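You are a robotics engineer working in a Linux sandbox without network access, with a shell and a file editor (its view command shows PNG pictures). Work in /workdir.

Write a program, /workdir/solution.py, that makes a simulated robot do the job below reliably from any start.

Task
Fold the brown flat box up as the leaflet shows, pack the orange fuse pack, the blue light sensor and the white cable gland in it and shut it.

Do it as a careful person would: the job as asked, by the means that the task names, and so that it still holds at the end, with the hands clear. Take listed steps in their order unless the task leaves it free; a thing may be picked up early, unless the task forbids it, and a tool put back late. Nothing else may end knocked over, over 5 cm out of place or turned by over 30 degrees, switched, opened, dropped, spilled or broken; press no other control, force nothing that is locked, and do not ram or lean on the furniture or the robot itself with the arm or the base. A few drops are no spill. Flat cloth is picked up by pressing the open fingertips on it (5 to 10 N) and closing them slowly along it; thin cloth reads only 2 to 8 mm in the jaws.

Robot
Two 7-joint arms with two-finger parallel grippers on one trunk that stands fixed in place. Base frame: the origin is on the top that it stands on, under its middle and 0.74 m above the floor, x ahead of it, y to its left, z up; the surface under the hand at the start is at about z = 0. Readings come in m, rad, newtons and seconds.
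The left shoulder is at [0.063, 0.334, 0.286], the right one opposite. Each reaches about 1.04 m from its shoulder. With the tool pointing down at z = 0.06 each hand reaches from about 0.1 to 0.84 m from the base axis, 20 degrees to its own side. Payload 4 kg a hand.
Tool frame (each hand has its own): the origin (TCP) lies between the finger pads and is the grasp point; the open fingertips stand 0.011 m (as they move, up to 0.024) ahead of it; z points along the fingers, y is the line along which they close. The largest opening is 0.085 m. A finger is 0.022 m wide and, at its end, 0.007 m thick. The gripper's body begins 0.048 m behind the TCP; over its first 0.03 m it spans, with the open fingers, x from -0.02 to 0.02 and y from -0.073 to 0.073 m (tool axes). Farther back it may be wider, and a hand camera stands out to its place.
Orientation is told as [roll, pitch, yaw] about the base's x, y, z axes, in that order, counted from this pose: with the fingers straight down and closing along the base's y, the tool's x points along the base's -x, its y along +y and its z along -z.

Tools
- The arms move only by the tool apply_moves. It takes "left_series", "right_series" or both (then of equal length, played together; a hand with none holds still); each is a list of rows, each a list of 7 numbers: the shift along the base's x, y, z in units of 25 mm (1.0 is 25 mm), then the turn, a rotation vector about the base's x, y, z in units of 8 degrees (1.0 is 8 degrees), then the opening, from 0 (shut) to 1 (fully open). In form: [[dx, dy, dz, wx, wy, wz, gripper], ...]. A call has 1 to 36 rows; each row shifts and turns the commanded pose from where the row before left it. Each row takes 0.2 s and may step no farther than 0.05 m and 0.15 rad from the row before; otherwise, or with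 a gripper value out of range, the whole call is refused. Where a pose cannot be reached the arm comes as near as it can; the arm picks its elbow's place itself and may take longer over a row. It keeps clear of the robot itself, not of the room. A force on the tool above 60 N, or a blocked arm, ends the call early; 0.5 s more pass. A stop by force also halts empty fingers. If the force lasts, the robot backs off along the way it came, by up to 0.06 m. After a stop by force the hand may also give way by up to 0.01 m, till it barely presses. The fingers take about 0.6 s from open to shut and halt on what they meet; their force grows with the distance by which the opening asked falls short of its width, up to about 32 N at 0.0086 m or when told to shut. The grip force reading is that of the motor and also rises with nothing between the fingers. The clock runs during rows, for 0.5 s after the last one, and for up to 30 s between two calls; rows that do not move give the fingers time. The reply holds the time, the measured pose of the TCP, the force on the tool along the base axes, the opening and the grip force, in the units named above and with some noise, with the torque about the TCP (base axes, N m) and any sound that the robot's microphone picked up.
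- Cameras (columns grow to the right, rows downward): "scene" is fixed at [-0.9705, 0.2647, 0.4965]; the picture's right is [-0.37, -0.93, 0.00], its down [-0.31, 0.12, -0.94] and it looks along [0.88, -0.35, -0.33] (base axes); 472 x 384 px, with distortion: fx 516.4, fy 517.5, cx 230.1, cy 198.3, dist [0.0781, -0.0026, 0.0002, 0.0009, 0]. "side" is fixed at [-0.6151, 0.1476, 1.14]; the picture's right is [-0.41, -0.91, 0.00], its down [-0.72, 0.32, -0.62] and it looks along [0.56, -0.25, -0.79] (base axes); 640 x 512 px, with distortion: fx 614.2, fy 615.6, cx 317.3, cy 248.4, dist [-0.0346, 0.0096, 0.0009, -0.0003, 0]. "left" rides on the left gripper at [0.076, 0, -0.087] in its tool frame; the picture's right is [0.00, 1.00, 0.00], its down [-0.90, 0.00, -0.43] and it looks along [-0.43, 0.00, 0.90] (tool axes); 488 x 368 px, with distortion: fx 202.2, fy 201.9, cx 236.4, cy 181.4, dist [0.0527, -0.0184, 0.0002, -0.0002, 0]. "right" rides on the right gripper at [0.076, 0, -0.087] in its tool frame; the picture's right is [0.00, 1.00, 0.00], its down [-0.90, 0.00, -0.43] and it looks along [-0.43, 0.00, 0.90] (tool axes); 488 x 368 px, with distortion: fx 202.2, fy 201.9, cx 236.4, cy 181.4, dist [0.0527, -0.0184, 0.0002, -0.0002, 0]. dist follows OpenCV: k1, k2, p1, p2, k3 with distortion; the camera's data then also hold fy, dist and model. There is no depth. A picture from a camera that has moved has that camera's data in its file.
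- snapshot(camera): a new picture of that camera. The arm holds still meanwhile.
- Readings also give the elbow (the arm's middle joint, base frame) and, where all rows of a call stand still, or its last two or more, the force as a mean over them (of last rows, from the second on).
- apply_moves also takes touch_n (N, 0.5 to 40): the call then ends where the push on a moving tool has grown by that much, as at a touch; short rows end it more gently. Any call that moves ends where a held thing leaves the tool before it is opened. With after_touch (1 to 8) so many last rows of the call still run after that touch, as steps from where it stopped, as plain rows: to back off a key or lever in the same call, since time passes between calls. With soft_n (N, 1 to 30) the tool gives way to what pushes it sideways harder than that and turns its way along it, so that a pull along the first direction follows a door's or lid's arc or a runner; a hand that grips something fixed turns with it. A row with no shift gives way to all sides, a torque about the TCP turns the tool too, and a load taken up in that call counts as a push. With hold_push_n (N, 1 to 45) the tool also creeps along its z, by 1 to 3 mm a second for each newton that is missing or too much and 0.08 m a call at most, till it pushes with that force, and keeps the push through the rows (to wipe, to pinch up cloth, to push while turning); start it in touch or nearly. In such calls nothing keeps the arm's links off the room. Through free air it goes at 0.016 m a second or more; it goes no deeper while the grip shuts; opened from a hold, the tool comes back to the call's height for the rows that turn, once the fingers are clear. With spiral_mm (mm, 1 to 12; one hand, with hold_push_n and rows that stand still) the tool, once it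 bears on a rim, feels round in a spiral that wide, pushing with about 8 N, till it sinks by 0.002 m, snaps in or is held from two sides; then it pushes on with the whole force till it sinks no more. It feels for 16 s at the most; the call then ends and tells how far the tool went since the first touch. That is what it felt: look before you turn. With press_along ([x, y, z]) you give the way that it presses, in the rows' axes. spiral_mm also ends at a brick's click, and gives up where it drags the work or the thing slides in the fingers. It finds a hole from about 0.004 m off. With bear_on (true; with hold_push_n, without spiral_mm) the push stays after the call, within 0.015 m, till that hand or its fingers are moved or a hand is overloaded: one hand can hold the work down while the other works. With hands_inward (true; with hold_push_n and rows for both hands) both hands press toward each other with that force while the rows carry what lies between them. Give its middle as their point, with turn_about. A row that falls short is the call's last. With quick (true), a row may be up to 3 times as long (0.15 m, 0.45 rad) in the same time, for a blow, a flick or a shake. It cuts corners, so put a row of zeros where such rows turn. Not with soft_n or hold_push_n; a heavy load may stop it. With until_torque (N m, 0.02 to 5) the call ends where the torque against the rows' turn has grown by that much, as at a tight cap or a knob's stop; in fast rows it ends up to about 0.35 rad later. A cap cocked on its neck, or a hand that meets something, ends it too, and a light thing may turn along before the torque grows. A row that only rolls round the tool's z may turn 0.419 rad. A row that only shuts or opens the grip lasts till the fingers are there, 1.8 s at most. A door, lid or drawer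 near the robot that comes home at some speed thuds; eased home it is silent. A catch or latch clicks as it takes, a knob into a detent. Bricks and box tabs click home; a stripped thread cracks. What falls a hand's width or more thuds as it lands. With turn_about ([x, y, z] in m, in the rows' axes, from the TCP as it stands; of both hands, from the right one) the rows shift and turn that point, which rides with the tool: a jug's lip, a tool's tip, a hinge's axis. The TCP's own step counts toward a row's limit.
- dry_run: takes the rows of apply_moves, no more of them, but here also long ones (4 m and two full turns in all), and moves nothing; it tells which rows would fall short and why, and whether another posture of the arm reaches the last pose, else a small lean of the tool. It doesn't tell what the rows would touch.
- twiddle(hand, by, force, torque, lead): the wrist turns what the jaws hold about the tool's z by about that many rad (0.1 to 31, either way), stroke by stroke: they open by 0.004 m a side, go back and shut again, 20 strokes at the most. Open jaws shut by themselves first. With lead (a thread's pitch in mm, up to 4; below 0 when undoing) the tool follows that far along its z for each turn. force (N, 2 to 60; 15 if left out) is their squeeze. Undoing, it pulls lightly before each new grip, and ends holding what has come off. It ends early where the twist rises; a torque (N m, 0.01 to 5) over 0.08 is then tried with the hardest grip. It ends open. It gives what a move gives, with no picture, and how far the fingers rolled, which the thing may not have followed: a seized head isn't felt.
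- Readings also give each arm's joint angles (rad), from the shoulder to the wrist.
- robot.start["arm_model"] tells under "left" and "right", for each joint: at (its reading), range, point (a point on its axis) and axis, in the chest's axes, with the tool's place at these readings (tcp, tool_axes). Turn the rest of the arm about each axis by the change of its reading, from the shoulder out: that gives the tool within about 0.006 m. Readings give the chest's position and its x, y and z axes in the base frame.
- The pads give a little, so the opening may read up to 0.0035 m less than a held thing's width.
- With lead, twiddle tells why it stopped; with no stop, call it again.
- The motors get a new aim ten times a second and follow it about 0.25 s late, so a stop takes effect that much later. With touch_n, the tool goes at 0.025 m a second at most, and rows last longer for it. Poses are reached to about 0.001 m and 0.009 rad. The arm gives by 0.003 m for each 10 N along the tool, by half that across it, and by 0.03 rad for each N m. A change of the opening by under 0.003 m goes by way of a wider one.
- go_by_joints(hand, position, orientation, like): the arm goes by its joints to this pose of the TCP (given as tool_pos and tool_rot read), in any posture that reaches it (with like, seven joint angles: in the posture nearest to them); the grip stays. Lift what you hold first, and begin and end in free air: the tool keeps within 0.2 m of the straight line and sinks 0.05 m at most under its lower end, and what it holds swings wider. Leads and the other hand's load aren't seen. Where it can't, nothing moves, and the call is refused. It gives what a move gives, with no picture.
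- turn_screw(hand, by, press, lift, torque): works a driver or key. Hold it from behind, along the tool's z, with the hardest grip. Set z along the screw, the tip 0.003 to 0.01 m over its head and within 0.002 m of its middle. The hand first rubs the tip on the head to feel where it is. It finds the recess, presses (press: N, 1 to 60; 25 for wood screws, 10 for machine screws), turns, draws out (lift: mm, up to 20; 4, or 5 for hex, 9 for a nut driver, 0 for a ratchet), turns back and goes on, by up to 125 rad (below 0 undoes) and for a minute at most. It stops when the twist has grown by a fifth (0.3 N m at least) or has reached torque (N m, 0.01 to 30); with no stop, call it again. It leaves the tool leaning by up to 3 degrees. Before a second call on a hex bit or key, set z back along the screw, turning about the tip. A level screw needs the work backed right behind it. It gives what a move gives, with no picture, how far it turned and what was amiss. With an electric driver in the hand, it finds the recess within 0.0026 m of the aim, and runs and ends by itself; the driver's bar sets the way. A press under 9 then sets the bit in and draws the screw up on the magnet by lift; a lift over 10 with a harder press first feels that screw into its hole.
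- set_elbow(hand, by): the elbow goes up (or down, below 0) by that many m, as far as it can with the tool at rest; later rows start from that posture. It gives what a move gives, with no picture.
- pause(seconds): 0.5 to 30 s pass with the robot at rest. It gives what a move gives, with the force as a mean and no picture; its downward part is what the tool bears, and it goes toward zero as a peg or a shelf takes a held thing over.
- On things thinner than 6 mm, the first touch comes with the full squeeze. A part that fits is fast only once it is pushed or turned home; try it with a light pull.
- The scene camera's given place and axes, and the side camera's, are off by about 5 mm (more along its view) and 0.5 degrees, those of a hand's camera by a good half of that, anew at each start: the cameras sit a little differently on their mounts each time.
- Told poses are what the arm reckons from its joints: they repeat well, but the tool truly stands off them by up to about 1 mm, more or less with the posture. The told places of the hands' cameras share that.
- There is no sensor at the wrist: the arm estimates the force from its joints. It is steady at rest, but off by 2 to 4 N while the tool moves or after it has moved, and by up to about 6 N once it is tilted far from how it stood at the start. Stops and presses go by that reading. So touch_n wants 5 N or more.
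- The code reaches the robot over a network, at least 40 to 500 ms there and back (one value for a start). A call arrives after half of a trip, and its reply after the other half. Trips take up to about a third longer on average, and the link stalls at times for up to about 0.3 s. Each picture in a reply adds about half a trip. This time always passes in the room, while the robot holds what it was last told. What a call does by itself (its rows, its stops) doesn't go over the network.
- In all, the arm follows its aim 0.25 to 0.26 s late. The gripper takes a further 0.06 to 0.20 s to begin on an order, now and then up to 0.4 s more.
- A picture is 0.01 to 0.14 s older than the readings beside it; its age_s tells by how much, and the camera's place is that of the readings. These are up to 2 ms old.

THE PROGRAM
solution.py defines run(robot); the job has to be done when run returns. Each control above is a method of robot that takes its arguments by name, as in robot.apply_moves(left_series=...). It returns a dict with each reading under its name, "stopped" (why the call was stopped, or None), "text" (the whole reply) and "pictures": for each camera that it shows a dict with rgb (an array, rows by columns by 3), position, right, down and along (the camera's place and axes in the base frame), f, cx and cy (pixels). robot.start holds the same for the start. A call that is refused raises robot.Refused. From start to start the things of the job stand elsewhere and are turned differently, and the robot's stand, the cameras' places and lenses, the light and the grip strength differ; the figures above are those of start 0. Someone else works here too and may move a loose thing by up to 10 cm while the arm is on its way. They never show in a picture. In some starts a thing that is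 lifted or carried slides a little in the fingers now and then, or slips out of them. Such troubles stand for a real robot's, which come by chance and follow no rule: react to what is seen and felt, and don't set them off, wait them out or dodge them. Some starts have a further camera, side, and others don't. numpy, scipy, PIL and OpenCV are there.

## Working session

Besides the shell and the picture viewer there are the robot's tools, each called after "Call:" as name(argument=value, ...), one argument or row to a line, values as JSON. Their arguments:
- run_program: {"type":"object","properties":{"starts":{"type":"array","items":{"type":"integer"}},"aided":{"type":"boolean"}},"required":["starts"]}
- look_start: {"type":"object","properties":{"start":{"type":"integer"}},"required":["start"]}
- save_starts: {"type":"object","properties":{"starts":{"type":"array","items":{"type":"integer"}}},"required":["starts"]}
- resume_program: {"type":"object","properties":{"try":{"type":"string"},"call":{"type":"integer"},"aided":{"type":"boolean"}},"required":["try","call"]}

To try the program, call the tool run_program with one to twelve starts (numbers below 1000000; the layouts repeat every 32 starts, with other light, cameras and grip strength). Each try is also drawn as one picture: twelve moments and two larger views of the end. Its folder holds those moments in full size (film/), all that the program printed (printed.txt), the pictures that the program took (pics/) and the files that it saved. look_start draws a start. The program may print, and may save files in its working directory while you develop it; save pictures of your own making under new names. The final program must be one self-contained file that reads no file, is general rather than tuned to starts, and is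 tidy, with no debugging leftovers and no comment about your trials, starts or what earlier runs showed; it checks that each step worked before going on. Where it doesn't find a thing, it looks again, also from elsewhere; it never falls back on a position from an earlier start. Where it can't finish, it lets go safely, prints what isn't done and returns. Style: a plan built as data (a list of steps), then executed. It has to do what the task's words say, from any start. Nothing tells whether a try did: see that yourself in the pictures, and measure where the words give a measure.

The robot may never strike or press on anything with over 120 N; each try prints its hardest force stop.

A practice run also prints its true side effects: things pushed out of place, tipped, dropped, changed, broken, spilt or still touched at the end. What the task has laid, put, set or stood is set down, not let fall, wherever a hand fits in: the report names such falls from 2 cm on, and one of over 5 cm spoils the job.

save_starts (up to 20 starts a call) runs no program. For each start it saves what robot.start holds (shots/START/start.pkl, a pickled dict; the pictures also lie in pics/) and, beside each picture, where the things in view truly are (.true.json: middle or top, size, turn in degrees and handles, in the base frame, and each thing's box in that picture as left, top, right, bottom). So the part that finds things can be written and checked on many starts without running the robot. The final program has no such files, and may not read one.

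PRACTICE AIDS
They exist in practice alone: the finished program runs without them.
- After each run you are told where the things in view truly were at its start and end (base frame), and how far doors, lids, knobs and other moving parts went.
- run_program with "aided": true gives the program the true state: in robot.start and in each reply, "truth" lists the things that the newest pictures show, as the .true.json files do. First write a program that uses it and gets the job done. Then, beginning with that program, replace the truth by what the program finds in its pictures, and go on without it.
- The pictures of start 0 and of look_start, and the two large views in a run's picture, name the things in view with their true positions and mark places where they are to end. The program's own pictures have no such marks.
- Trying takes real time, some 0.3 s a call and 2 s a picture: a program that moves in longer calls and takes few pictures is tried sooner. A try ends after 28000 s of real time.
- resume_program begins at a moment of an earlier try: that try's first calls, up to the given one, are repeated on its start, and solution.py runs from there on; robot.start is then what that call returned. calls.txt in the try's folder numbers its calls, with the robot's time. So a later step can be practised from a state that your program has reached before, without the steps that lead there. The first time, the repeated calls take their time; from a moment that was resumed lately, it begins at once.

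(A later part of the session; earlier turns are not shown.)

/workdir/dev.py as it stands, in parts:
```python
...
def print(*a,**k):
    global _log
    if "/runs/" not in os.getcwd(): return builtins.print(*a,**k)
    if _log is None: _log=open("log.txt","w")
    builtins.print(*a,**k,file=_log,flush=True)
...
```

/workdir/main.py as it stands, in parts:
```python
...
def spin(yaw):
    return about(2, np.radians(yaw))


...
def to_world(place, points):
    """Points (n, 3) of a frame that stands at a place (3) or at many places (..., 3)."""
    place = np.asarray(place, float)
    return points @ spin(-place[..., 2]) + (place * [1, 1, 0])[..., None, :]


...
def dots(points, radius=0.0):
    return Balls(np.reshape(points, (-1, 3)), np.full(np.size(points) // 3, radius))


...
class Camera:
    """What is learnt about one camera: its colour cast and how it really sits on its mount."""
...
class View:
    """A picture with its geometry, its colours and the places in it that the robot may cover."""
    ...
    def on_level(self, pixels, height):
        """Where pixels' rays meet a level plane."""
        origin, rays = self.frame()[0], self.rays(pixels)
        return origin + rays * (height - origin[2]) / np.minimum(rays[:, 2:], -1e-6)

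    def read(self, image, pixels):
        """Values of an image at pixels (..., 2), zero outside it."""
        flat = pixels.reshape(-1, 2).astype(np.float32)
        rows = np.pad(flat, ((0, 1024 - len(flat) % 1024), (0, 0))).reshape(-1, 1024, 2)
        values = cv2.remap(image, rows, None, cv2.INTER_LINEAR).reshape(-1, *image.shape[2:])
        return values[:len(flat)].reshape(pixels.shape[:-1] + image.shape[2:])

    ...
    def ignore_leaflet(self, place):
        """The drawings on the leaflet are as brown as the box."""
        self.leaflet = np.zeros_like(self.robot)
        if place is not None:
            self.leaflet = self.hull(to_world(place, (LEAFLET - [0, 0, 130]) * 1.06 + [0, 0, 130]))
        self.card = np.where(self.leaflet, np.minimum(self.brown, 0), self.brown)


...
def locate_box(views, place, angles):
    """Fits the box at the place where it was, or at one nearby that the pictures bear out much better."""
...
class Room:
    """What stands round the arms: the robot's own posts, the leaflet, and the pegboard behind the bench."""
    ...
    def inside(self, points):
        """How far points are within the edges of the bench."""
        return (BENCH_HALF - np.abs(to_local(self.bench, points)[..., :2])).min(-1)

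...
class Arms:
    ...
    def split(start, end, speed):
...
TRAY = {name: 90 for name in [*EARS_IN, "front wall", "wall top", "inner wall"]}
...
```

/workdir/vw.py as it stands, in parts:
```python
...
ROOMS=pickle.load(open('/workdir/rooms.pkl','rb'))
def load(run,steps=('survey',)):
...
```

```bash
cd /workdir && sed -n '/^def climb/,/^def find_part/p' src/3_vision.py | head -150; sed -n '/^class View/,/^def /p' src/3_vision.py
```

```text
def climb(score, start, steps, rounds=4, reach=2):
    """Pattern search round a start for the highest score, with ever smaller steps."""
    moves = grid(*[np.arange(-reach, reach + 1)] * len(start)) * steps
    for k in range(rounds):
        tried = start + moves / 2 ** k
        values = score(tried)
        start = tried[np.argmax(values)]
    return start, values.max()


def find_blank(views):
    """The place of the flat blank, by matching its shape with the brown that lies on the bench."""
    cell, half = 6.0, 1080
    axis = np.arange(-half, half + 1, cell)
    ground = grid(axis, axis, [CARD]).reshape(len(axis), len(axis), 3)
    brown = sum(view.read(view.card, view.project(ground)) for view in views).clip(-1, 1)
    shape = np.zeros((121, 121), np.uint8)
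    for panel in PANELS.values():
        cv2.fillConvexPoly(shape, np.round(panel.corners[:, 1::-1] / cell + 60).astype(np.int32), 1)
    shape = cv2.morphologyEx(shape, cv2.MORPH_CLOSE, np.ones((3, 3)))
    pattern = (2.0 * shape - cv2.dilate(shape, np.ones((11, 11)))).astype(np.float32)
    best = (-np.inf,)
    for yaw in np.arange(0, 360, 4.0):
        turned = cv2.warpAffine(pattern, cv2.getRotationMatrix2D((60, 60), yaw, 1), pattern.shape)
        _, value, _, (j, i) = cv2.minMaxLoc(cv2.filter2D(brown, -1, turned, borderType=cv2.BORDER_CONSTANT))
        best = max(best, (value / np.abs(pattern).sum(), axis[i], axis[j], wrap(yaw)))
    return np.array(best[1:]) if best[0] > 0.3 else None


def find_leaflets(views, box):
    """Likely places of the leaflet's stand, each with its worth, by its bright face against what is round it."""
    middle = LEAFLET_FACE.mean(0)
    edge, ways = rim(LEAFLET_FACE, 45)
    out = np.cross(ways, unit(np.cross(*np.diff(LEAFLET_FACE[:3], axis=0))))
    inner = middle + (edge - middle) * np.resize([0.35, 0.7, 0.88], len(edge))[:, None]
    papers = []
    for view in views:
        level = np.median(view.shade[(view.shade > np.log(50)) & (np.abs(view.warmth) < 0.2)])
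        paper = np.maximum(np.clip((view.shade - level - 0.28) / 0.1, -1, 1), view.brown) * view.clear
        for name in PANELS:
            paper[view.hull(to_world(box, PANELS[name].corners))] = -0.5
        papers.append(cv2.GaussianBlur(paper.astype(np.float32), (0, 0), 2))

    def fronts(view, places):
        return ((view.frame()[0][:2] - places[:, :2]) * spin(places[:, 2])[:, :2, 1]).sum(1) < 0.5 * view.frame()[0][2]

    def filled(places):
        probes = to_world(places, np.vstack([inner, edge + 35 * out]))
        weights = np.repeat([1, -0.7], len(edge)) / len(edge)
        return sum(view.read(paper, view.project(probes)) @ weights * fronts(view, places)
                   for view, paper in zip(views, papers))

    def outlined(places):
        total = 0
        for view in views:
            a, b = (view.project(to_world(places, edge + k * out)) for k in (-5, 7))
            step = np.clip(view.read(view.shade, a) - view.read(view.shade, b), -0.4, 0.4)
            total = total + (step * view.read(view.clear, a) * view.read(view.clear, b)).mean(1) * fronts(view, places)
        return total + 0.2 * filled(places)

    spots = grid(np.arange(-720, 721, 40), np.arange(-720, 721, 40)) + box[:2]
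    spots = spots[(norm(spots - box[:2]) > 220) & (norm(spots - box[:2]) < 720)]
    away = np.degrees(np.arctan2(*(spots - box[:2]).T[::-1])) - 90
    places = np.vstack([np.c_[spots, away + offset] for offset in np.arange(-72, 73, 12)])
    places = places[np.argsort(-filled(places))]
    slides = grid(np.arange(-126, 127, 9), np.arange(-54, 55, 9), np.arange(-12, 13, 3))
    for _ in range(8):
        place, _ = climb(filled, places[0], [15, 15, 5], 2)
        places = places[(apart(places, places[0]) > 130) & (apart(places, place) > 130)]
        near = place + slides @ spin(-place[2])
        yield climb(outlined, near[np.argmax(outlined(near))], [6, 6, 2])


def find_bench(views, leaflet, standing):
    """The place of the bench top, by its edges, and its worth; its back, with the pegboard, is behind the leaflet."""
    bare = [(view.clear * ~view.leaflet * (view.card < 0)).astype(np.float32) for view in views]

    def contrast(yaw, axis, offsets, span):
        line = grid(offsets, span, [0])[:, [axis, 1 - axis, 2]].reshape(len(offsets), -1, 3) @ spin(-yaw)
        total = 0
        for view, usable in zip(views, bare):
            a, b = (view.project(line + k * spin(yaw)[:, axis]) for k in (-6, 6))
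            step = np.clip(view.read(view.shade, a) - view.read(view.shade, b), -0.2, 0.2)
            total = total + (step * (np.minimum(view.read(usable, a), view.read(usable, b)) > 0.99)).mean(1)
        return total

    def middle(yaw, axis, span):
        on = to_local((0, 0, yaw), standing)[:, axis]
        half = BENCH_HALF[axis]
        offsets = np.arange(on.max() - half - 10, on.min() + half + 11, 4.0)
        if not len(offsets):
            return -np.inf, 0
        value = contrast(yaw, axis, offsets + half, span) - contrast(yaw, axis, offsets - half, span)
        return value.max(), offsets[np.argmax(value)]

    def across(yaw):
        on = to_local((0, 0, yaw), standing)[:, 0]
        return (*middle(yaw, 1, np.linspace(on.min() - 80, on.max() + 250, 60)), yaw)

    yaw = max(across(leaflet[2] + k) for k in np.arange(-30, 31, 1.5))[2]
    long_edges, y, yaw = max(across(yaw + k) for k in np.arange(-1, 1.1, 0.5))
    ends, x = middle(yaw, 0, np.linspace(y - 330, y + 330, 50))
    return np.r_[spin(yaw)[:2, :2] @ [x, y], yaw], long_edges + ends / 2


def outline_matches(view, frames, reach):
    """Points on the box's outline against the background, and where the picture shows that outline."""
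    origin = view.frame()[0]
    rows = []
    for i, (name, panel) in enumerate(PANELS.items()):
        R, t = frames[name]
        points = panel.rim @ R.T + t
        pixels = view.project(points)
        along = unit(view.project(points + np.cross(panel.outward, Z) @ R.T) - pixels)
        normal = along[:, ::-1] * [1, -1]
        normal *= np.sign(((view.project(points + panel.outward @ R.T) - pixels) * normal).sum(1))[:, None]
        face = np.sign(((view.project(points + R[:, 2]) - pixels) * normal).sum(1))
        flat = panel.rim + np.outer(face, Z) * CARD / 2
        rows.append(np.c_[np.full(len(flat), i), flat, view.project(flat @ R.T + t), normal, panel.on_hinge])
    rows = np.vstack(rows)
    rows = rows[view.read(view.clear, rows[:, 4:6]) > 0.99]
    for k in (2, 5):
        if len(rows):
            rows = rows[cast(origin, view.rays(rows[:, 4:6] + k * rows[:, 6:8]), frames)[0] < 0]
    if not len(rows):
        return rows, 0
    shifts = np.arange(-reach - 3, reach + 4)
    profile = view.read(view.card, rows[:, None, 4:6] + shifts[:, None] * rows[:, None, 6:8])
    drop = (profile[:, :-6] + profile[:, 1:-5] - profile[:, 5:-1] - profile[:, 6:]) / 4
    best = np.argmax(drop - 0.01 * np.abs(shifts[3:-3]), 1)
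    known = (np.abs(profile) > 0).mean(1) > 0.9
    found = drop[np.arange(len(rows)), best] > 0.7
    rows, shift = rows[found], shifts[3:-3][best[found]].astype(float)
    for _ in range(2 * bool(len(rows))):
        line = rows[:, None, 4:6] + (shift[:, None] + np.linspace(-2.5, 2.5, 11))[..., None] * rows[:, None, 6:8]
        colours = view.read(view.rgb, line)
        contrast = colours[:, :1] - colours[:, -1:]
        share = ((colours - colours[:, -1:]) * contrast).sum(2) / ((contrast ** 2).sum(2) + 1)
        shift += np.clip(0.5 * share.clip(0, 1).sum(1) - 2.75, -1.5, 1.5)
    rows[:, 4:6] += shift[:, None] * rows[:, 6:8]
    return rows, (known | found).sum()


class Fit(NamedTuple):
    """The box's place, how many points and what share of its outline were found there, and the doubt in mm."""
    place: np.ndarray
    found: int
    share: float
    doubt: float

class View:
    """A picture with its geometry, its colours and the places in it that the robot may cover."""

    def __init__(self, camera, picture, robot_balls):
        self.camera = camera
        self.told = 1000 * np.array(picture["position"]), np.array([picture[k] for k in ("right", "down", "along")])
        self.focal = np.array([picture["f"], picture.get("fy", picture["f"])])
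        self.centre = np.array([picture["cx"], picture["cy"]])
        self.dist = np.array(picture.get("dist", np.zeros(5)), float)
        self.rgb = picture["rgb"].astype(np.float32) + 4
        soft = cv2.GaussianBlur(self.rgb, (0, 0), 0.7)
        self.warmth = np.log(soft[..., 0] / soft[..., 2]) - np.float32(camera.cast)
        self.shade = np.log(soft.mean(2))
        self.robot = self.mask(*robot_balls)
        self.clear = (~self.robot).astype(np.float32)
        brown = np.clip((self.warmth - 0.24) / 0.1, -1, 1) * ((self.warmth < 0.95) & (soft[..., 0] > 24))
        self.card = self.brown = np.where(self.robot, 0, brown).astype(np.float32)

    def frame(self):
        origin, axes = self.told
        mount = self.camera.mount
        return origin + mount[:3] @ axes, cv2.Rodrigues(np.radians(mount[3:]))[0] @ axes

    def project(self, points):
        """Pixels of points; those behind the camera come out far off the picture."""
        origin, axes = self.frame()
        seen = (points - origin) @ axes.T
        x, y = np.moveaxis(seen[..., :2] / np.maximum(seen[..., 2:], 1e-3), -1, 0)
        k1, k2, p1, p2, k3 = self.dist
        r2 = np.minimum(x * x + y * y, 3)
        gain = 1 + r2 * (k1 + r2 * (k2 + r2 * k3))
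        bent = np.stack([x * gain + p2 * r2 + 2 * x * (p1 * y + p2 * x) * (r2 < 3),
                         y * gain + p1 * r2 + 2 * y * (p1 * y + p2 * x) * (r2 < 3)], -1)
        return np.clip(np.where(seen[..., 2:] > 1e-3, bent * self.focal + self.centre, -9000), -9000, 9000)

    def rays(self, pixels):
        flat = ((pixels - self.centre) / self.focal).reshape(-1, 1, 2)
        xy = cv2.undistortPoints(flat, np.eye(3), self.dist)[:, 0]
        return unit(np.c_[xy, np.ones(len(xy))]) @ self.frame()[1]

    def on_level(self, pixels, height):
        """Where pixels' rays meet a level plane."""
        origin, rays = self.frame()[0], self.rays(pixels)
        return origin + rays * (height - origin[2]) / np.minimum(rays[:, 2:], -1e-6)

    def read(self, image, pixels):
        """Values of an image at pixels (..., 2), zero outside it."""
        flat = pixels.reshape(-1, 2).astype(np.float32)
        rows = np.pad(flat, ((0, 1024 - len(flat) % 1024), (0, 0))).reshape(-1, 1024, 2)
        values = cv2.remap(image, rows, None, cv2.INTER_LINEAR).reshape(-1, *image.shape[2:])
        return values[:len(flat)].reshape(pixels.shape[:-1] + image.shape[2:])

    def hull(self, points):
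        """The pixels that a convex body covers."""
        origin, axes = self.frame()
        points = np.vstack([points, *[np.linspace(a, b, 9) for a, b in itertools.combinations(points, 2)]])
        points = points[(points - origin) @ axes[2] > 10]
        image = np.zeros(self.shade.shape, np.uint8)
        if len(points) > 2:
            cv2.fillConvexPoly(image, cv2.convexHull(self.project(points).astype(np.int32)), 1)
        return image > 0

    def mask(self, centres, radii):
        """The pixels that balls cover, but for the balls that hold the camera itself."""
        rows, columns = (np.arange(0.5, size, 2) for size in self.shade.shape)
        ways = centres - self.frame()[0]
        clear = norm(ways) > 1.3 * radii
        tangents = np.sqrt(norm(ways[clear]) ** 2 - radii[clear] ** 2)
        covered = (self.rays(grid(rows, columns)[:, ::-1]) @ ways[clear].T > tangents).any(1)
        return cv2.resize(covered.reshape(len(rows), -1).astype(np.uint8), self.shade.shape[::-1]) > 0

    def ignore_leaflet(self, place):
        """The drawings on the leaflet are as brown as the box."""
        self.leaflet = np.zeros_like(self.robot)
        if place is not None:
            self.leaflet = self.hull(to_world(place, (LEAFLET - [0, 0, 130]) * 1.06 + [0, 0, 130]))
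        self.card = np.where(self.leaflet, np.minimum(self.brown, 0), self.brown)


def climb(score, start, steps, rounds=4, reach=2):
```

```bash
cd /workdir && cat runs/070_start86/solution.py; cat devjob.py; cat vw.py
```

```text
import sys; sys.path.insert(0,'/workdir')
from devjob import go
def run(robot): go(robot,steps=0)
import sys,os,time,pickle,glob,builtins,traceback,shutil
import main; from main import *
np.set_printoptions(precision=1,suppress=True,linewidth=250)
ST=np.array([[1,-1],[1,1]])/2**.5
def st(p): return np.r_[ST@p[:2],wrap(p[2])].round()
def pl(t): return np.array([1000*t['centre'][0],1000*t['centre'][1],t['yaw']])
def df(a,b): e=a-b; e[2]=wrap(e[2]); return e
ALIAS={'lid flap':'flap','left lid wing':'left wing','right lid wing':'right wing','':'box'}
SHORT={n:''.join(w[0] for w in n.split()) if ' ' in n else n for n in PANELS}
LOG=None
def log(*a):
    global LOG
    if LOG is None: LOG=open('log.txt','w')
    builtins.print(*a,file=LOG,flush=True)
class Tap:
    """passes calls on, logs them, keeps the truth"""
    def __init__(s,r):
        s.r=r; s.start=r.start; s.Refused=r.Refused; s.n=0; s.T={}; s.fresh=set(); s.job=None; s.was={}; s.note(r.start); s.clock=0
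    def note(s,o):
        t=o.get('truth') or []
        if isinstance(t,dict): t=t.get('things',t)
        s.fresh=set()
        for x in t:
            n=x['name'].replace('brown flat box','').strip(); n=ALIAS.get(n,n); s.T[n]=x; s.fresh.add(n)
    def angles(s): return {n:s.T[n]['now'] for n in PANELS if n in s.T and 'now' in s.T[n]}
    def __getattr__(s,name):
        def f(**k):
            s.n+=1
            try: o=getattr(s.r,name)(**k)
            except s.Refused as e: log(f'   #{s.n} {name} REFUSED',e,{a:np.round(b,3).tolist() if a in('like','position','orientation') else '' for a,b in k.items()},{h:q.round(3).tolist() for h,q in s.job.arms.joints().items()}); raise
            s.note(o); j=s.job; s.clock=o.get('clock',s.clock)
            line=f'   #{s.n} t{s.clock:.0f} {name[:5]} '+k.get('camera','')
            box=pl(s.T['box']) if 'box' in s.T else j.place if j.place is not None else ORIGIN
            if name!='snapshot':
                j.arms.readings=o
                for h in HANDS:
                    F=spin(-box[2])@j.arms.force(h)
                    if h+'_series' in k or k.get('hand')==h: line+=f" {h[0]}{to_local(box,tip_of(j.arms.pose(h)))} w{j.arms.pose(h).opening:.0f} F{F.round()}"
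                    elif norm(F)>8: line+=f' ({h[0]}F{F.round()})'
                odd=[l for l in o['text'].split('\n') if not l.startswith(('left_','right_','chest','clock','stops so far')) and 'joints allow' not in l]
                if odd: line+=' !! '+' | '.join(odd)[:230]
            now=s.angles()
            if 'box' in s.T: now.update(X=box[0],Y=box[1],yaw=box[2],tilt=s.T['box']['tilt'])
            for n,a in now.items():
                if abs(a-s.was.get(n,0))>1.5: line+=f' {SHORT.get(n,n)}={a:.0f}'; s.was[n]=a
            log(line); return o
        return f
ROOMS=pickle.load(open('/workdir/rooms.pkl','rb'))
MH=main.measure_hinges
class DevJob(Job):
    cheat=()
    def view(s,name,picture=None):
        n=0 if picture else s.robot.n+1
        picture=picture or s.robot.snapshot(camera=name)['pictures'][name]
        r=s.arms.readings
        s.record.append(dict(call=n,name=name,picture={k:v for k,v in picture.items() if k!='rgb'},readings={k:v for k,v in r.items() if k not in('pictures','truth','text')},
            carrying=s.arms.carrying,truth=dict(s.robot.T),fresh=s.robot.fresh,angles=dict(s.angles),place=s.place,step=s.step,why=sys._getframe(1).f_code.co_name+'<'+sys._getframe(2).f_code.co_name+'<'+sys._getframe(3).f_code.co_name+'<'+sys._getframe(4).f_code.co_name))
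        pickle.dump(s.record,open('views.pkl','wb'))
        return super().view(name,picture)
    def note_furniture(s,views):
        super().note_furniture(views); R=ROOMS[s.layout]
        log('  leaflet err',None if s.room.leaflet is None else df(s.room.leaflet,R['leaflet']),'bench err',None if s.room.bench is None else df(s.room.bench,R['bench']))
    def note_parts(s,views,names,within=np.inf):
        was=dict(s.parts); seen=super().note_parts(views,names,within); T=s.robot.T
        for n in seen:
            if s.parts[n] is was.get(n): continue
            if n in T: e=df(s.parts[n],pl(T[n])); e[2]=wrap(2*e[2])/2; log('  part',n,'err',e,'doubt',round(seen[n],1))
            else: log('  part',n,s.parts[n],'moved',None if n not in was else round(norm((was[n]-s.parts[n])[:2])),'doubt',round(seen[n],1))
        return seen
    def survey(s):
        super().survey()
        log('  survey err',df(s.place,ROOMS[s.layout]['box']),'mounts',{n:c.mount for n,c in s.cameras.items()})
    def believe(s,fit):
        was=s.place; ok=super().believe(fit)
        log(f'  fit {ok} n{fit.found} sh{fit.share:.2f} d{fit.doubt:.1f} moved',df(fit.place,was),*(['err',df(fit.place,pl(s.robot.T['box']))] if 'box' in s.robot.T else []))
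        return ok
    def check(s,folds):
        def spy(*a):
            m,lead=MH(*a); t=s.robot.angles(); log('  hinges',{SHORT[n]:(round(float(m[n])),t.get(n)) for n in m},'lead',round(lead)); return m,lead
        main.measure_hinges=spy
        ok=super().check(folds); log('  check',ok)
        return ok
    def bring(s,c,*a):
        log(f'  bring ease {c.ease:.2f} box {st(s.place)}',[(t.hand[0],t.role.styles.index(t.style),round(float(t.cost),2),'z',(t.role.axes[t.role.styles.index(t.style),0,:,2]).round(2).tolist(),'x',(t.role.axes[t.role.styles.index(t.style),0,:,0]).round(1).tolist()) for t in c.trials])
        ok=super().bring(c,*a)
        if not ok: log('  BRING FAILED')
        return ok
def go(robot,cheat=('box','parts','room'),resume=None,steps=None):
    shutil.copy('/workdir/main.py','main_copy.py'); os.makedirs('st',exist_ok=True); t0=time.time()
    def say(*a): log('>>',*a); builtins.print(*a)
    main.print=say
    tap=Tap(robot); layout=int(os.getcwd().split('start')[-1].split('_')[0])%32
    if resume:
        if isinstance(resume,dict): resume=resume[int(os.getcwd().split('start')[-1].split('_')[0])]
        S=pickle.load(open(f'/workdir/runs/{resume[0]}/st/{resume[1]}.pkl','rb'))
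        job=DevJob.__new__(DevJob); job.__dict__.update(S['job']); job.robot=tap; tap.n=resume[1]; tap.T={**S['T'],**tap.T}
        job.arms=Arms.__new__(Arms); job.arms.clicks=0; job.arms.__dict__.update(S['arms']); job.room.__dict__.setdefault('dead_ends',[]); job.__dict__.setdefault('packed',set()); job.arms.__dict__.setdefault('holder',None); job.arms.robot=tap; k=S['k']
    else: job=DevJob(tap); k=0
    tap.job=job; job.cheat=cheat if tap.T else (); job.layout=layout; job.record=[]; job.step='survey'
    try:
        if not resume: job.survey()
        while k<(len(PLAN) if steps is None else steps):
            pickle.dump(dict(job={a:b for a,b in job.__dict__.items() if a not in('robot','arms','record')},arms={a:b for a,b in job.arms.__dict__.items() if a!='robot'},T=tap.T,k=k),open(f'st/{tap.n}.pkl','wb'))
            job.step=PLAN[k].name; log(f'== {k} {job.step} call {tap.n} t{tap.clock:.0f} wall {time.time()-t0:.0f}')
            if not carry_out(job,PLAN[k:]): say('GAVE UP at',job.step); break
            k+=1
    except Trouble as t: say('TROUBLE',t)
    except Exception: say('CRASH',traceback.format_exc())
    log(f'== end {k} call {tap.n} t{tap.clock:.0f} wall {time.time()-t0:.0f}')
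"""rebuild views of a dev run"""
import pickle,json,glob,os,main
from main import *
from PIL import Image
ROOMS=pickle.load(open('/workdir/rooms.pkl','rb'))
def load(run,steps=('survey',)):
    rec=pickle.load(open(f'/workdir/runs/{run}/views.pkl','rb'))
    pics={}
    for f in glob.glob(f'/workdir/runs/{run}/pics/*.json'):
        if 'true' in f: continue
        d=json.load(open(f)); pics.setdefault((f.split('_')[-1][:-5],tuple(d['position']),tuple(d['along'])),[]).append(f[:-5]+'.png')
    job=Job.__new__(Job); job.room=Room(); job.cameras={}; job.arms=Arms.__new__(Arms); out=[]; used={}
    for r in rec:
        p=dict(r['picture']); key=(r['name'],tuple(p['position']),tuple(p['along']))
        fs=sorted(pics[key]); k=used[key]=used.get(key,-1)+1
        if steps and r['step'] not in steps: continue
        p['rgb']=np.array(Image.open(fs[min(k,len(fs)-1)]).convert('RGB'))
        if r['name'] not in job.cameras: job.cameras[r['name']]=Camera(r['name'],p)
        job.arms.readings=r['readings']; job.arms.carrying=r['carrying']
        v=job.view(r['name'],p); v.rec=r; out.append(v)
    return out
def sheet(views,shapes,f='/tmp/m.png',cols=3,w=488,h=368):
    o=Image.new('RGB',(w*cols,h*((len(views)+cols-1)//cols)))
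    for i,v in enumerate(views):
        im=(v.rgb-4).clip(0,255).astype(np.uint8).copy()
        for pts,c in shapes:
            P=np.vstack([np.linspace(a,b,12) for a,b in zip(pts,np.roll(pts,-1,0))]); q=v.project(P)
            for a,b in zip(q,q[1:]):
                if abs(a).max()<2000 and abs(b).max()<2000: cv2.line(im,tuple(a.astype(int).tolist()),tuple(b.astype(int).tolist()),c,1)
        o.paste(Image.fromarray(im).resize((w,h)),(w*(i%cols),h*(i//cols)))
    o.save(f)
```

```bash
cd /workdir && cp runs/070_start86/solution.py solution.py
```

```text
(no output)
```

Call:
run_program(
  starts=[182,1014,1046,1013],
  aided=true,
)

```text
start 182: the program ran to its end; ended at 34 s after 15 calls; force stops 0; side effects: none; picture: runs/074_start182/film.png
truly, at the start (base frame, m): brown flat box middle [0.212, -0.179, 0.002], turned -179.0 degrees; orange fuse pack middle [0.196, 0.08, 0.009], turned -15.0 degrees; brown flat box inside top [0.212, -0.181, 0.003], turned -179.0 degrees; blue light sensor middle [0.245, 0.247, 0.009], turned -128.0 degrees; white cable gland middle [0.145, 0.188, 0.01], turned 135.0 degrees; brown flat box left side middle [0.334, -0.178, 0.002], turned to 0.0 degrees (shut 90.0, open 0.0); brown flat box left back ear middle [0.335, -0.284, 0.002], turned to 0.0 degrees (shut 90.0, open 0.0); brown flat box left front ear middle [0.333, -0.07, 0.002], turned to -0.0 degrees (shut 90.0, open 0.0); brown flat box left lid wing middle [0.326, -0.39, 0.002], turned to 0.0 degrees (shut 90.0, open 0.0); brown flat box back wall middle [0.213, -0.286, 0.002], turned to -0.0 degrees (shut 90.0, open 0.0); brown flat box front wall middle [0.211, -0.072, 0.002], turned to -0.0 degrees (shut 90.0, open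 0.0); brown flat box wall top middle [0.21, -0.043, 0.002], turned to -0.0 degrees (shut 90.0, open 0.0); brown flat box inner wall middle [0.21, -0.014, 0.002], turned to -0.0 degrees (shut 90.0, open 0.0); brown flat box lid middle [0.215, -0.388, 0.002], turned to 0.0 degrees (shut 90.0, open 0.0)
truly, at the end (base frame, m): brown flat box middle [0.212, -0.179, 0.002], turned -179.0 degrees; orange fuse pack middle [0.196, 0.08, 0.009], turned -15.0 degrees; brown flat box inside top [0.212, -0.181, 0.003], turned -179.0 degrees; blue light sensor middle [0.245, 0.247, 0.009], turned -128.0 degrees; white cable gland middle [0.145, 0.188, 0.01], turned 135.0 degrees; brown flat box back wall middle [0.213, -0.286, 0.002], turned to -0.0 degrees (shut 90.0, open 0.0); brown flat box left back ear middle [0.335, -0.284, 0.002], turned to 0.0 degrees (shut 90.0, open 0.0); brown flat box left side middle [0.334, -0.178, 0.002], turned to 0.0 degrees (shut 90.0, open 0.0); brown flat box right back ear middle [0.091, -0.287, 0.002], turned to 0.0 degrees (shut 90.0, open 0.0); brown flat box right side middle [0.09, -0.181, 0.002], turned to 0.0 degrees (shut 90.0, open 0.0); brown flat box lid middle [0.215, -0.388, 0.002], turned to 0.0 degrees (shut 90.0, open 0.0); brown flat box front wall middle [0.211, -0.072, 0.002], turned to -0.0 degrees (shut 90.0, open 0.0); brown flat box left lid wing middle [0.326, -0.39, 0.002], turned to 0.0 degrees (shut 90.0, open 0.0); brown flat box wall top middle [0.21, -0.043, 0.002], turned to -0.0 degrees (shut 90.0, open 0.0); brown flat box right lid wing middle [0.103, -0.393, 0.002], turned to 0.0 degrees (shut 90.0, open 0.0); brown flat box left front ear middle [0.333, -0.07, 0.002], turned to -0.0 degrees (shut 90.0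, open 0.0)
truly, parts that move: brown flat box left side turns from 90 (shut) to 0 (open) degrees: 0 at the start, 0 to 0 on the way, 0 at the end; brown flat box left back ear turns from 90 (shut) to 0 (open) degrees: 0 at the start, 0 to 0 on the way, 0 at the end; brown flat box left front ear turns from 90 (shut) to 0 (open) degrees: -0 at the start, -0 to -0 on the way, -0 at the end; brown flat box left lid wing turns from 90 (shut) to 0 (open) degrees: 0 at the start, 0 to 0 on the way, 0 at the end; brown flat box back wall turns from 90 (shut) to 0 (open) degrees: -0 at the start, -0 to -0 on the way, -0 at the end; brown flat box front wall turns from 90 (shut) to 0 (open) degrees: -0 at the start, -0 to -0 on the way, -0 at the end; brown flat box wall top turns from 90 (shut) to 0 (open) degrees: -0 at the start, -0 to -0 on the way, -0 at the end; brown flat box inner wall turns from 90 (shut) to 0 (open) degrees: -0 at the start, -0 to -0 on the way, -0 at the end

start 1014: the program ran to its end; ended at 37 s after 16 calls; force stops 0; side effects: none; picture: runs/074_start1014/film.png
truly, at the start (base frame, m): brown flat box middle [0.212, -0.179, 0.002], turned -179.0 degrees; orange fuse pack middle [0.196, 0.08, 0.009], turned -15.0 degrees; brown flat box inside top [0.212, -0.181, 0.003], turned -179.0 degrees; blue light sensor middle [0.245, 0.247, 0.009], turned -128.0 degrees; white cable gland middle [0.145, 0.188, 0.01], turned 135.0 degrees; brown flat box left back ear middle [0.335, -0.284, 0.002], turned to 0.0 degrees (shut 90.0, open 0.0); brown flat box left side middle [0.334, -0.178, 0.002], turned to 0.0 degrees (shut 90.0, open 0.0); brown flat box left lid wing middle [0.326, -0.39, 0.002], turned to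 0.0 degrees (shut 90.0, open 0.0); brown flat box left front ear middle [0.333, -0.07, 0.002], turned to -0.0 degrees (shut 90.0, open 0.0); brown flat box back wall middle [0.213, -0.286, 0.002], turned to -0.0 degrees (shut 90.0, open 0.0); brown flat box lid middle [0.215, -0.388, 0.002], turned to 0.0 degrees (shut 90.0, open 0.0); brown flat box front wall middle [0.211, -0.072, 0.002], turned to -0.0 degrees (shut 90.0, open 0.0); brown flat box wall top middle [0.21, -0.043, 0.002], turned to -0.0 degrees (shut 90.0, open 0.0); brown flat box inner wall middle [0.21, -0.015, 0.002], turned to -0.0 degrees (shut 90.0, open 0.0); brown flat box lid flap middle [0.216, -0.486, 0.002], turned to 0.0 degrees (shut 90.0, open 0.0)
truly, at the end (base frame, m): brown flat box middle [0.212, -0.179, 0.002], turned -179.0 degrees; orange fuse pack middle [0.196, 0.08, 0.009], turned -15.0 degrees; brown flat box inside top [0.212, -0.181, 0.003], turned -179.0 degrees; blue light sensor middle [0.245, 0.247, 0.009], turned -128.0 degrees; white cable gland middle [0.145, 0.188, 0.01], turned 135.0 degrees; brown flat box back wall middle [0.213, -0.286, 0.002], turned to -0.0 degrees (shut 90.0, open 0.0); brown flat box left back ear middle [0.335, -0.284, 0.002], turned to 0.0 degrees (shut 90.0, open 0.0); brown flat box left side middle [0.334, -0.178, 0.002], turned to 0.0 degrees (shut 90.0, open 0.0); brown flat box right back ear middle [0.091, -0.287, 0.002], turned to 0.0 degrees (shut 90.0, open 0.0); brown flat box right side middle [0.09, -0.181, 0.002], turned to 0.0 degrees (shut 90.0, open 0.0); brown flat box lid middle [0.215, -0.388, 0.002], turned to 0.0 degrees (shut 90.0, open 0.0); brown flat box front wall middle [0.211, -0.072, 0.002], turned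 to -0.0 degrees (shut 90.0, open 0.0); brown flat box left lid wing middle [0.326, -0.39, 0.002], turned to 0.0 degrees (shut 90.0, open 0.0); brown flat box wall top middle [0.21, -0.043, 0.002], turned to -0.0 degrees (shut 90.0, open 0.0); brown flat box right lid wing middle [0.103, -0.393, 0.002], turned to 0.0 degrees (shut 90.0, open 0.0); brown flat box left front ear middle [0.333, -0.07, 0.002], turned to -0.0 degrees (shut 90.0, open 0.0)
truly, parts that move: brown flat box left back ear turns from 90 (shut) to 0 (open) degrees: 0 at the start, 0 to 0 on the way, 0 at the end; brown flat box left side turns from 90 (shut) to 0 (open) degrees: 0 at the start, 0 to 0 on the way, 0 at the end; brown flat box left lid wing turns from 90 (shut) to 0 (open) degrees: 0 at the start, 0 to 0 on the way, 0 at the end; brown flat box left front ear turns from 90 (shut) to 0 (open) degrees: -0 at the start, -0 to -0 on the way, -0 at the end; brown flat box back wall turns from 90 (shut) to 0 (open) degrees: -0 at the start, -0 to -0 on the way, -0 at the end; brown flat box lid turns from 90 (shut) to 0 (open) degrees: 0 at the start, 0 to 0 on the way, 0 at the end; brown flat box front wall turns from 90 (shut) to 0 (open) degrees: -0 at the start, -0 to -0 on the way, -0 at the end; brown flat box wall top turns from 90 (shut) to 0 (open) degrees: -0 at the start, -0 to -0 on the way, -0 at the end

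start 1046: the program ran to its end; ended at 39 s after 16 calls; force stops 0; side effects: none; picture: runs/074_start1046/film.png
truly, at the start (base frame, m): brown flat box middle [0.212, -0.179, 0.002], turned -179.0 degrees; orange fuse pack middle [0.196, 0.08, 0.009], turned -15.0 degrees; brown flat box inside top [0.212, -0.181, 0.003], turned -179.0 degrees; blue light sensor middle [0.245, 0.247, 0.009], turned -128.0 degrees; white cable gland middle [0.145, 0.188, 0.01], turned 135.0 degrees; brown flat box left side middle [0.334, -0.178, 0.002], turned to 0.0 degrees (shut 90.0, open 0.0); brown flat box left back ear middle [0.335, -0.284, 0.002], turned to 0.0 degrees (shut 90.0, open 0.0); brown flat box left front ear middle [0.333, -0.07, 0.002], turned to -0.0 degrees (shut 90.0, open 0.0); brown flat box left lid wing middle [0.326, -0.39, 0.002], turned to 0.0 degrees (shut 90.0, open 0.0); brown flat box back wall middle [0.213, -0.286, 0.002], turned to -0.0 degrees (shut 90.0, open 0.0); brown flat box front wall middle [0.211, -0.072, 0.002], turned to -0.0 degrees (shut 90.0, open 0.0); brown flat box wall top middle [0.21, -0.043, 0.002], turned to -0.0 degrees (shut 90.0, open 0.0); brown flat box inner wall middle [0.21, -0.014, 0.002], turned to -0.0 degrees (shut 90.0, open 0.0); brown flat box lid middle [0.215, -0.388, 0.002], turned to 0.0 degrees (shut 90.0, open 0.0)
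truly, at the end (base frame, m): brown flat box middle [0.212, -0.179, 0.002], turned -179.0 degrees; orange fuse pack middle [0.196, 0.08, 0.009], turned -15.0 degrees; brown flat box inside top [0.212, -0.181, 0.003], turned -179.0 degrees; blue light sensor middle [0.245, 0.247, 0.009], turned -128.0 degrees; white cable gland middle [0.145, 0.188, 0.01], turned 135.0 degrees; brown flat box back wall middle [0.213, -0.286, 0.002], turned to -0.0 degrees (shut 90.0, open 0.0); brown flat box right side middle [0.09, -0.181, 0.002], turned to 0.0 degrees (shut 90.0, open 0.0); brown flat box right back ear middle [0.091, -0.287, 0.002], turned to 0.0 degrees (shut 90.0, open 0.0); brown flat box left side middle [0.334, -0.178, 0.002], turned to 0.0 degrees (shut 90.0, open 0.0); brown flat box left back ear middle [0.335, -0.284, 0.002], turned to 0.0 degrees (shut 90.0, open 0.0); brown flat box front wall middle [0.211, -0.072, 0.002], turned to -0.0 degrees (shut 90.0, open 0.0); brown flat box lid middle [0.215, -0.388, 0.002], turned to 0.0 degrees (shut 90.0, open 0.0); brown flat box wall top middle [0.21, -0.043, 0.002], turned to -0.0 degrees (shut 90.0, open 0.0); brown flat box right front ear middle [0.089, -0.073, 0.002], turned to -0.0 degrees (shut 90.0, open 0.0); brown flat box right lid wing middle [0.103, -0.393, 0.002], turned to 0.0 degrees (shut 90.0, open 0.0); brown flat box left front ear middle [0.333, -0.07, 0.002], turned to -0.0 degrees (shut 90.0, open 0.0)
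truly, parts that move: brown flat box left side turns from 90 (shut) to 0 (open) degrees: 0 at the start, 0 to 0 on the way, 0 at the end; brown flat box left back ear turns from 90 (shut) to 0 (open) degrees: 0 at the start, 0 to 0 on the way, 0 at the end; brown flat box left front ear turns from 90 (shut) to 0 (open) degrees: -0 at the start, -0 to -0 on the way, -0 at the end; brown flat box left lid wing turns from 90 (shut) to 0 (open) degrees: 0 at the start, 0 to 0 on the way, 0 at the end; brown flat box back wall turns from 90 (shut) to 0 (open) degrees: -0 at the start, -0 to -0 on the way, -0 at the end; brown flat box front wall turns from 90 (shut) to 0 (open) degrees: -0 at the start, -0 to -0 on the way, -0 at the end; brown flat box wall top turns from 90 (shut) to 0 (open) degrees: -0 at the start, -0 to -0 on the way, -0 at the end; brown flat box inner wall turns from 90 (shut) to 0 (open) degrees: -0 at the start, -0 to -0 on the way, -0 at the end

start 1013: the program ran to its end; ended at 43 s after 16 calls; force stops 0; side effects: none; picture: runs/074_start1013/film.png
truly, at the start (base frame, m): brown flat box middle [0.184, -0.015, 0.002], turned -177.0 degrees; orange fuse pack middle [0.264, 0.251, 0.009], turned -97.0 degrees; brown flat box inside top [0.184, -0.017, 0.003], turned -177.0 degrees; blue light sensor middle [0.311, 0.338, 0.009], turned -70.0 degrees; white cable gland middle [0.159, 0.192, 0.01], turned 142.0 degrees; brown flat box left side middle [0.306, -0.008, 0.002], turned to 0.0 degrees (shut 90.0, open 0.0); brown flat box left front ear middle [0.299, 0.1, 0.002], turned to -0.0 degrees (shut 90.0, open 0.0); brown flat box left back ear middle [0.312, -0.114, 0.002], turned to 0.0 degrees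 (shut 90.0, open 0.0); brown flat box front wall middle [0.177, 0.092, 0.002], turned to -0.0 degrees (shut 90.0, open 0.0); brown flat box wall top middle [0.176, 0.121, 0.002], turned to -0.0 degrees (shut 90.0, open 0.0); brown flat box back wall middle [0.19, -0.122, 0.002], turned to -0.0 degrees (shut 90.0, open 0.0); brown flat box inner wall middle [0.174, 0.149, 0.002], turned to -0.0 degrees (shut 90.0, open 0.0); brown flat box left lid wing middle [0.308, -0.22, 0.002], turned to 0.0 degrees (shut 90.0, open 0.0); brown flat box lid middle [0.196, -0.224, 0.002], turned to 0.0 degrees (shut 90.0, open 0.0); brown flat box right side middle [0.062, -0.022, 0.002], turned to 0.0 degrees (shut 90.0, open 0.0); brown flat box right front ear middle [0.056, 0.085, 0.002], turned to -0.0 degrees (shut 90.0, open 0.0)
truly, at the end (base frame, m): brown flat box middle [0.184, -0.015, 0.002], turned -177.0 degrees; orange fuse pack middle [0.264, 0.251, 0.009], turned -97.0 degrees; brown flat box inside top [0.184, -0.017, 0.003], turned -177.0 degrees; blue light sensor middle [0.311, 0.338, 0.009], turned -70.0 degrees; white cable gland middle [0.159, 0.192, 0.01], turned 142.0 degrees; brown flat box back wall middle [0.19, -0.122, 0.002], turned to -0.0 degrees (shut 90.0, open 0.0); brown flat box right back ear middle [0.068, -0.129, 0.002], turned to 0.0 degrees (shut 90.0, open 0.0); leaflet middle [-0.172, -0.036, 0.133], turned 85.0 degrees; brown flat box left back ear middle [0.312, -0.114, 0.002], turned to 0.0 degrees (shut 90.0, open 0.0); brown flat box right side middle [0.062, -0.022, 0.002], turned to 0.0 degrees (shut 90.0, open 0.0); brown flat box lid middle [0.196, -0.224, 0.002], turned to 0.0 degrees (shut 90.0, open 0.0); brown flat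 box left side middle [0.306, -0.008, 0.002], turned to 0.0 degrees (shut 90.0, open 0.0); brown flat box front wall middle [0.177, 0.092, 0.002], turned to -0.0 degrees (shut 90.0, open 0.0); brown flat box right lid wing middle [0.085, -0.234, 0.002], turned to 0.0 degrees (shut 90.0, open 0.0); brown flat box left lid wing middle [0.308, -0.22, 0.002], turned to 0.0 degrees (shut 90.0, open 0.0); brown flat box wall top middle [0.176, 0.121, 0.002], turned to -0.0 degrees (shut 90.0, open 0.0)
truly, parts that move: brown flat box left side turns from 90 (shut) to 0 (open) degrees: 0 at the start, 0 to 0 on the way, 0 at the end; brown flat box left front ear turns from 90 (shut) to 0 (open) degrees: -0 at the start, -0 to -0 on the way, -0 at the end; brown flat box left back ear turns from 90 (shut) to 0 (open) degrees: 0 at the start, 0 to 0 on the way, 0 at the end; brown flat box front wall turns from 90 (shut) to 0 (open) degrees: -0 at the start, -0 to -0 on the way, -0 at the end; brown flat box wall top turns from 90 (shut) to 0 (open) degrees: -0 at the start, -0 to -0 on the way, -0 at the end; brown flat box back wall turns from 90 (shut) to 0 (open) degrees: -0 at the start, -0 to -0 on the way, -0 at the end; brown flat box inner wall turns from 90 (shut) to 0 (open) degrees: -0 at the start, -0 to -0 on the way, -0 at the end; brown flat box left lid wing turns from 90 (shut) to 0 (open) degrees: 0 at the start, 0 to 0 on the way, 0 at the end
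```

```bash
cd /workdir && cp main_073.py solution.py; grep -H "bench err" runs/074*/log.txt
```

```text
runs/074_start1013/log.txt:  leaflet err [-21.  -72.   -2.8] bench err [  4.6 -44.1   0.2]
runs/074_start1013/log.txt:  leaflet err [ 24.4 -26.2  -2.4] bench err [ 7.8 -8.1  0.1]
runs/074_start1014/log.txt:  leaflet err [14.5 13.   0.6] bench err [ 6.5 -5.3  1.1]
runs/074_start1014/log.txt:  leaflet err [ 8.1 13.5  0.5] bench err [-2.1  4.   0. ]
runs/074_start1046/log.txt:  leaflet err [11.8 20.4  0.1] bench err [-36.1  32.5  -2.9]
runs/074_start1046/log.txt:  leaflet err [ 7.6 21.   0.6] bench err [-6.5 11.9  0.1]
runs/074_start182/log.txt:  leaflet err [7.8 3.2 1.9] bench err [-2.4 11.5  0.4]
runs/074_start182/log.txt:  leaflet err [ 3.6 19.1  1.3] bench err [-3.3 12.2 -0.2]
```

```bash
cd /workdir && cat > d182.py <<'E'
from vw import *
np.set_printoptions(precision=0,suppress=True,linewidth=200)
import sys
def view(run,f):
    p=json.load(open(f'runs/{run}/pics/{f}.json')); p['rgb']=np.array(Image.open(f'runs/{run}/pics/{f}.png').convert('RGB'))
    n=f.split('_')[1]; p0=json.load(open(f'runs/{run}/pics/000_{n}.json')); p0['rgb']=np.array(Image.open(f'runs/{run}/pics/000_{n}.png').convert('RGB'))
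    v=View(Camera(n,p0),p,dots([[0,0,5000]],1)); v.ignore_leaflet(ROOMS[int(run.split('start')[1])%32]['leaflet']); return v
def seek(v,angles):
    best=None
    c=v.on_level(np.argwhere(v.card>0.9)[:,::-1].astype(float),10); m=np.median(c,0)
    for yaw in range(0,360,30):
        s=np.r_[m[:2],yaw]; s[:2]-=(spin(yaw)@(100*Y))[:2]
        f=locate_box([v],s,angles)
        if best is None or f.found*f.share>best.found*best.share: best=f
    return best
if __name__=='__main__':
  for run,fs in (('073_start182',['350_left','395_left','428_right']),):
    room=Room(); room.bench=ROOMS[int(run.split('start')[1])%32]['bench']
    for f in fs:
        fit=seek(view(run,f),TRAY); pts=np.array([[0,0,0],[-96,82,0],[96,82,0],[-96,-82,0],[96,-82,0],[0,215,0],[-136,215,0],[136,215,0],[0,329,0]])
        print(f,fit.place,round(fit.share,2),'inside',room.inside(to_world(fit.place,pts)))
E
python3 d182.py; ./sheet 2 1.3 '395*,428*' 073_start182
```

```text
350_left [211. -77. 209.] 0.93 inside [143.  19. 187.  98. 266.  38. -81. 157. -17.]
395_left [246. 147. 206.] 0.94 inside [ 106.  -16.  156.   57.  229.   11. -111.  133.  -39.]
428_right [227. 153. 203.] 0.58 inside [126.   5. 182.  70. 246.  42. -83. 167.  -3.]
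/workdir/runs/073_start182 2
```

View /workdir/pics/s.png

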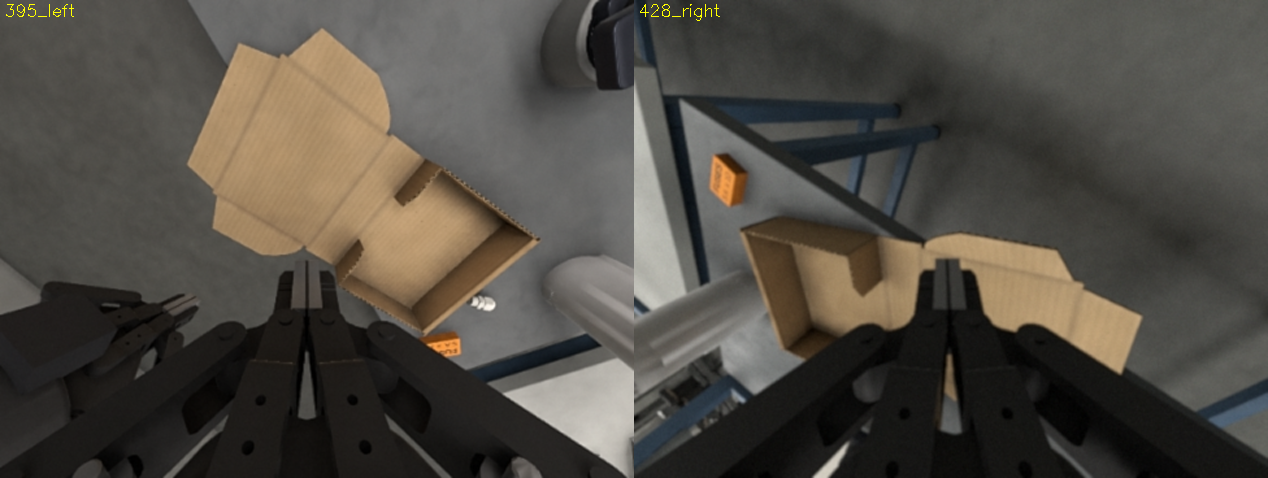

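```bash
cd /workdir && cat > dwing.py <<'E'
import glob,pickle,re,os
from main import *
np.set_printoptions(precision=0,suppress=True,linewidth=200)
ROOMS=pickle.load(open('rooms.pkl','rb')); ST=np.array([[1,-1],[1,1]])/2**.5
for f in sorted(glob.glob('runs/0[5-7]*/log.txt')):
    t=open(f).read(); run=f.split('/')[1]; room=Room(); room.bench=ROOMS[int(run.split('start')[1].split('_')[0])%32]['bench']
    out=[]
    for name,pts in (("fold the sides up",[[-148,0,0],[148,0,0]]),("crease the front",[[0,-188,0]]),("fold the lid's wings",[[-136,215,0],[136,215,0]]),("fold the lid's flap",[[0,329,0]])):
        m=re.search(r"== \d+ "+name+r".*?(?=\n== )",t,re.S)
        if not m: continue
        seg=m[0]; b=[x for x in re.finditer(r"bring ease \S+ box \[(.*?)\] \[\(.*\), \(",seg)]
        if not b: continue
        p=np.array(b[0][1].split(),float); p=np.r_[ST.T@p[:2],p[2]]
        ins=room.inside(to_world(p,np.array(pts,float))).min(); tries=seg.count('not yet')
        if ins<0 or tries: out.append(f'{name.split()[-1]} in {ins:.0f} retries {tries}')
    if out: print(run,out)
E
python3 dwing.py
printf "import sys; sys.path.insert(0,'/workdir')\nfrom devjob import go\ndef run(robot): go(robot,steps=10)\n" > solution.py
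```

```text
050_start13 ['up in 116 retries 1', 'front in 158 retries 5']
050_start22 ['up in -7 retries 0', 'front in 95 retries 5']
051_start1 ['up in -2 retries 0']
051_start2 ['front in 187 retries 2']
051_start22 ['up in -6 retries 0']
051_start3 ['front in 2 retries 3']
055_start4 ['front in 281 retries 5']
057_start1 ['up in -4 retries 0']
057_start21 ['up in -31 retries 0', 'wings in -94 retries 0', 'flap in -59 retries 0']
057_start22 ['up in -6 retries 0', 'front in 121 retries 1', 'wings in -15 retries 0']
057_start31 ['up in -25 retries 0', 'wings in -53 retries 0']
057_start8 ['up in -8 retries 1', 'wings in -44 retries 0']
063_start1 ['up in -3 retries 0']
063_start19 ['wings in 201 retries 1']
063_start21 ['up in -34 retries 0', 'front in 119 retries 5']
063_start22 ['up in -8 retries 0', 'flap in -71 retries 0']
063_start4 ['wings in 89 retries 1']
063_start5 ['up in 18 retries 1']
063_start8 ['up in -43 retries 0', 'wings in -42 retries 0']
066_start21 ['up in -32 retries 0', 'wings in -82 retries 0']
066_start39 ['wings in -27 retries 0']
066_start41 ['up in -6 retries 0']
066_start43 ['wings in 201 retries 5']
066_start63 ['up in -24 retries 0', 'wings in -41 retries 0']
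071_start101 ['front in 269 retries 1']
071_start104 ['up in -46 retries 0', 'wings in -61 retries 0']
071_start117 ['up in -35 retries 0', 'wings in -47 retries 0']
071_start118 ['up in -42 retries 0']
071_start127 ['up in -25 retries 0', 'wings in -23 retries 1']
071_start133 ['front in -91 retries 0']
071_start136 ['up in -46 retries 0', 'wings in -54 retries 0']
071_start149 ['up in -126 retries 8']
071_start150 ['up in -6 retries 0', 'wings in -6 retries 0']
071_start159 ['up in -25 retries 0', 'wings in -51 retries 0']
```

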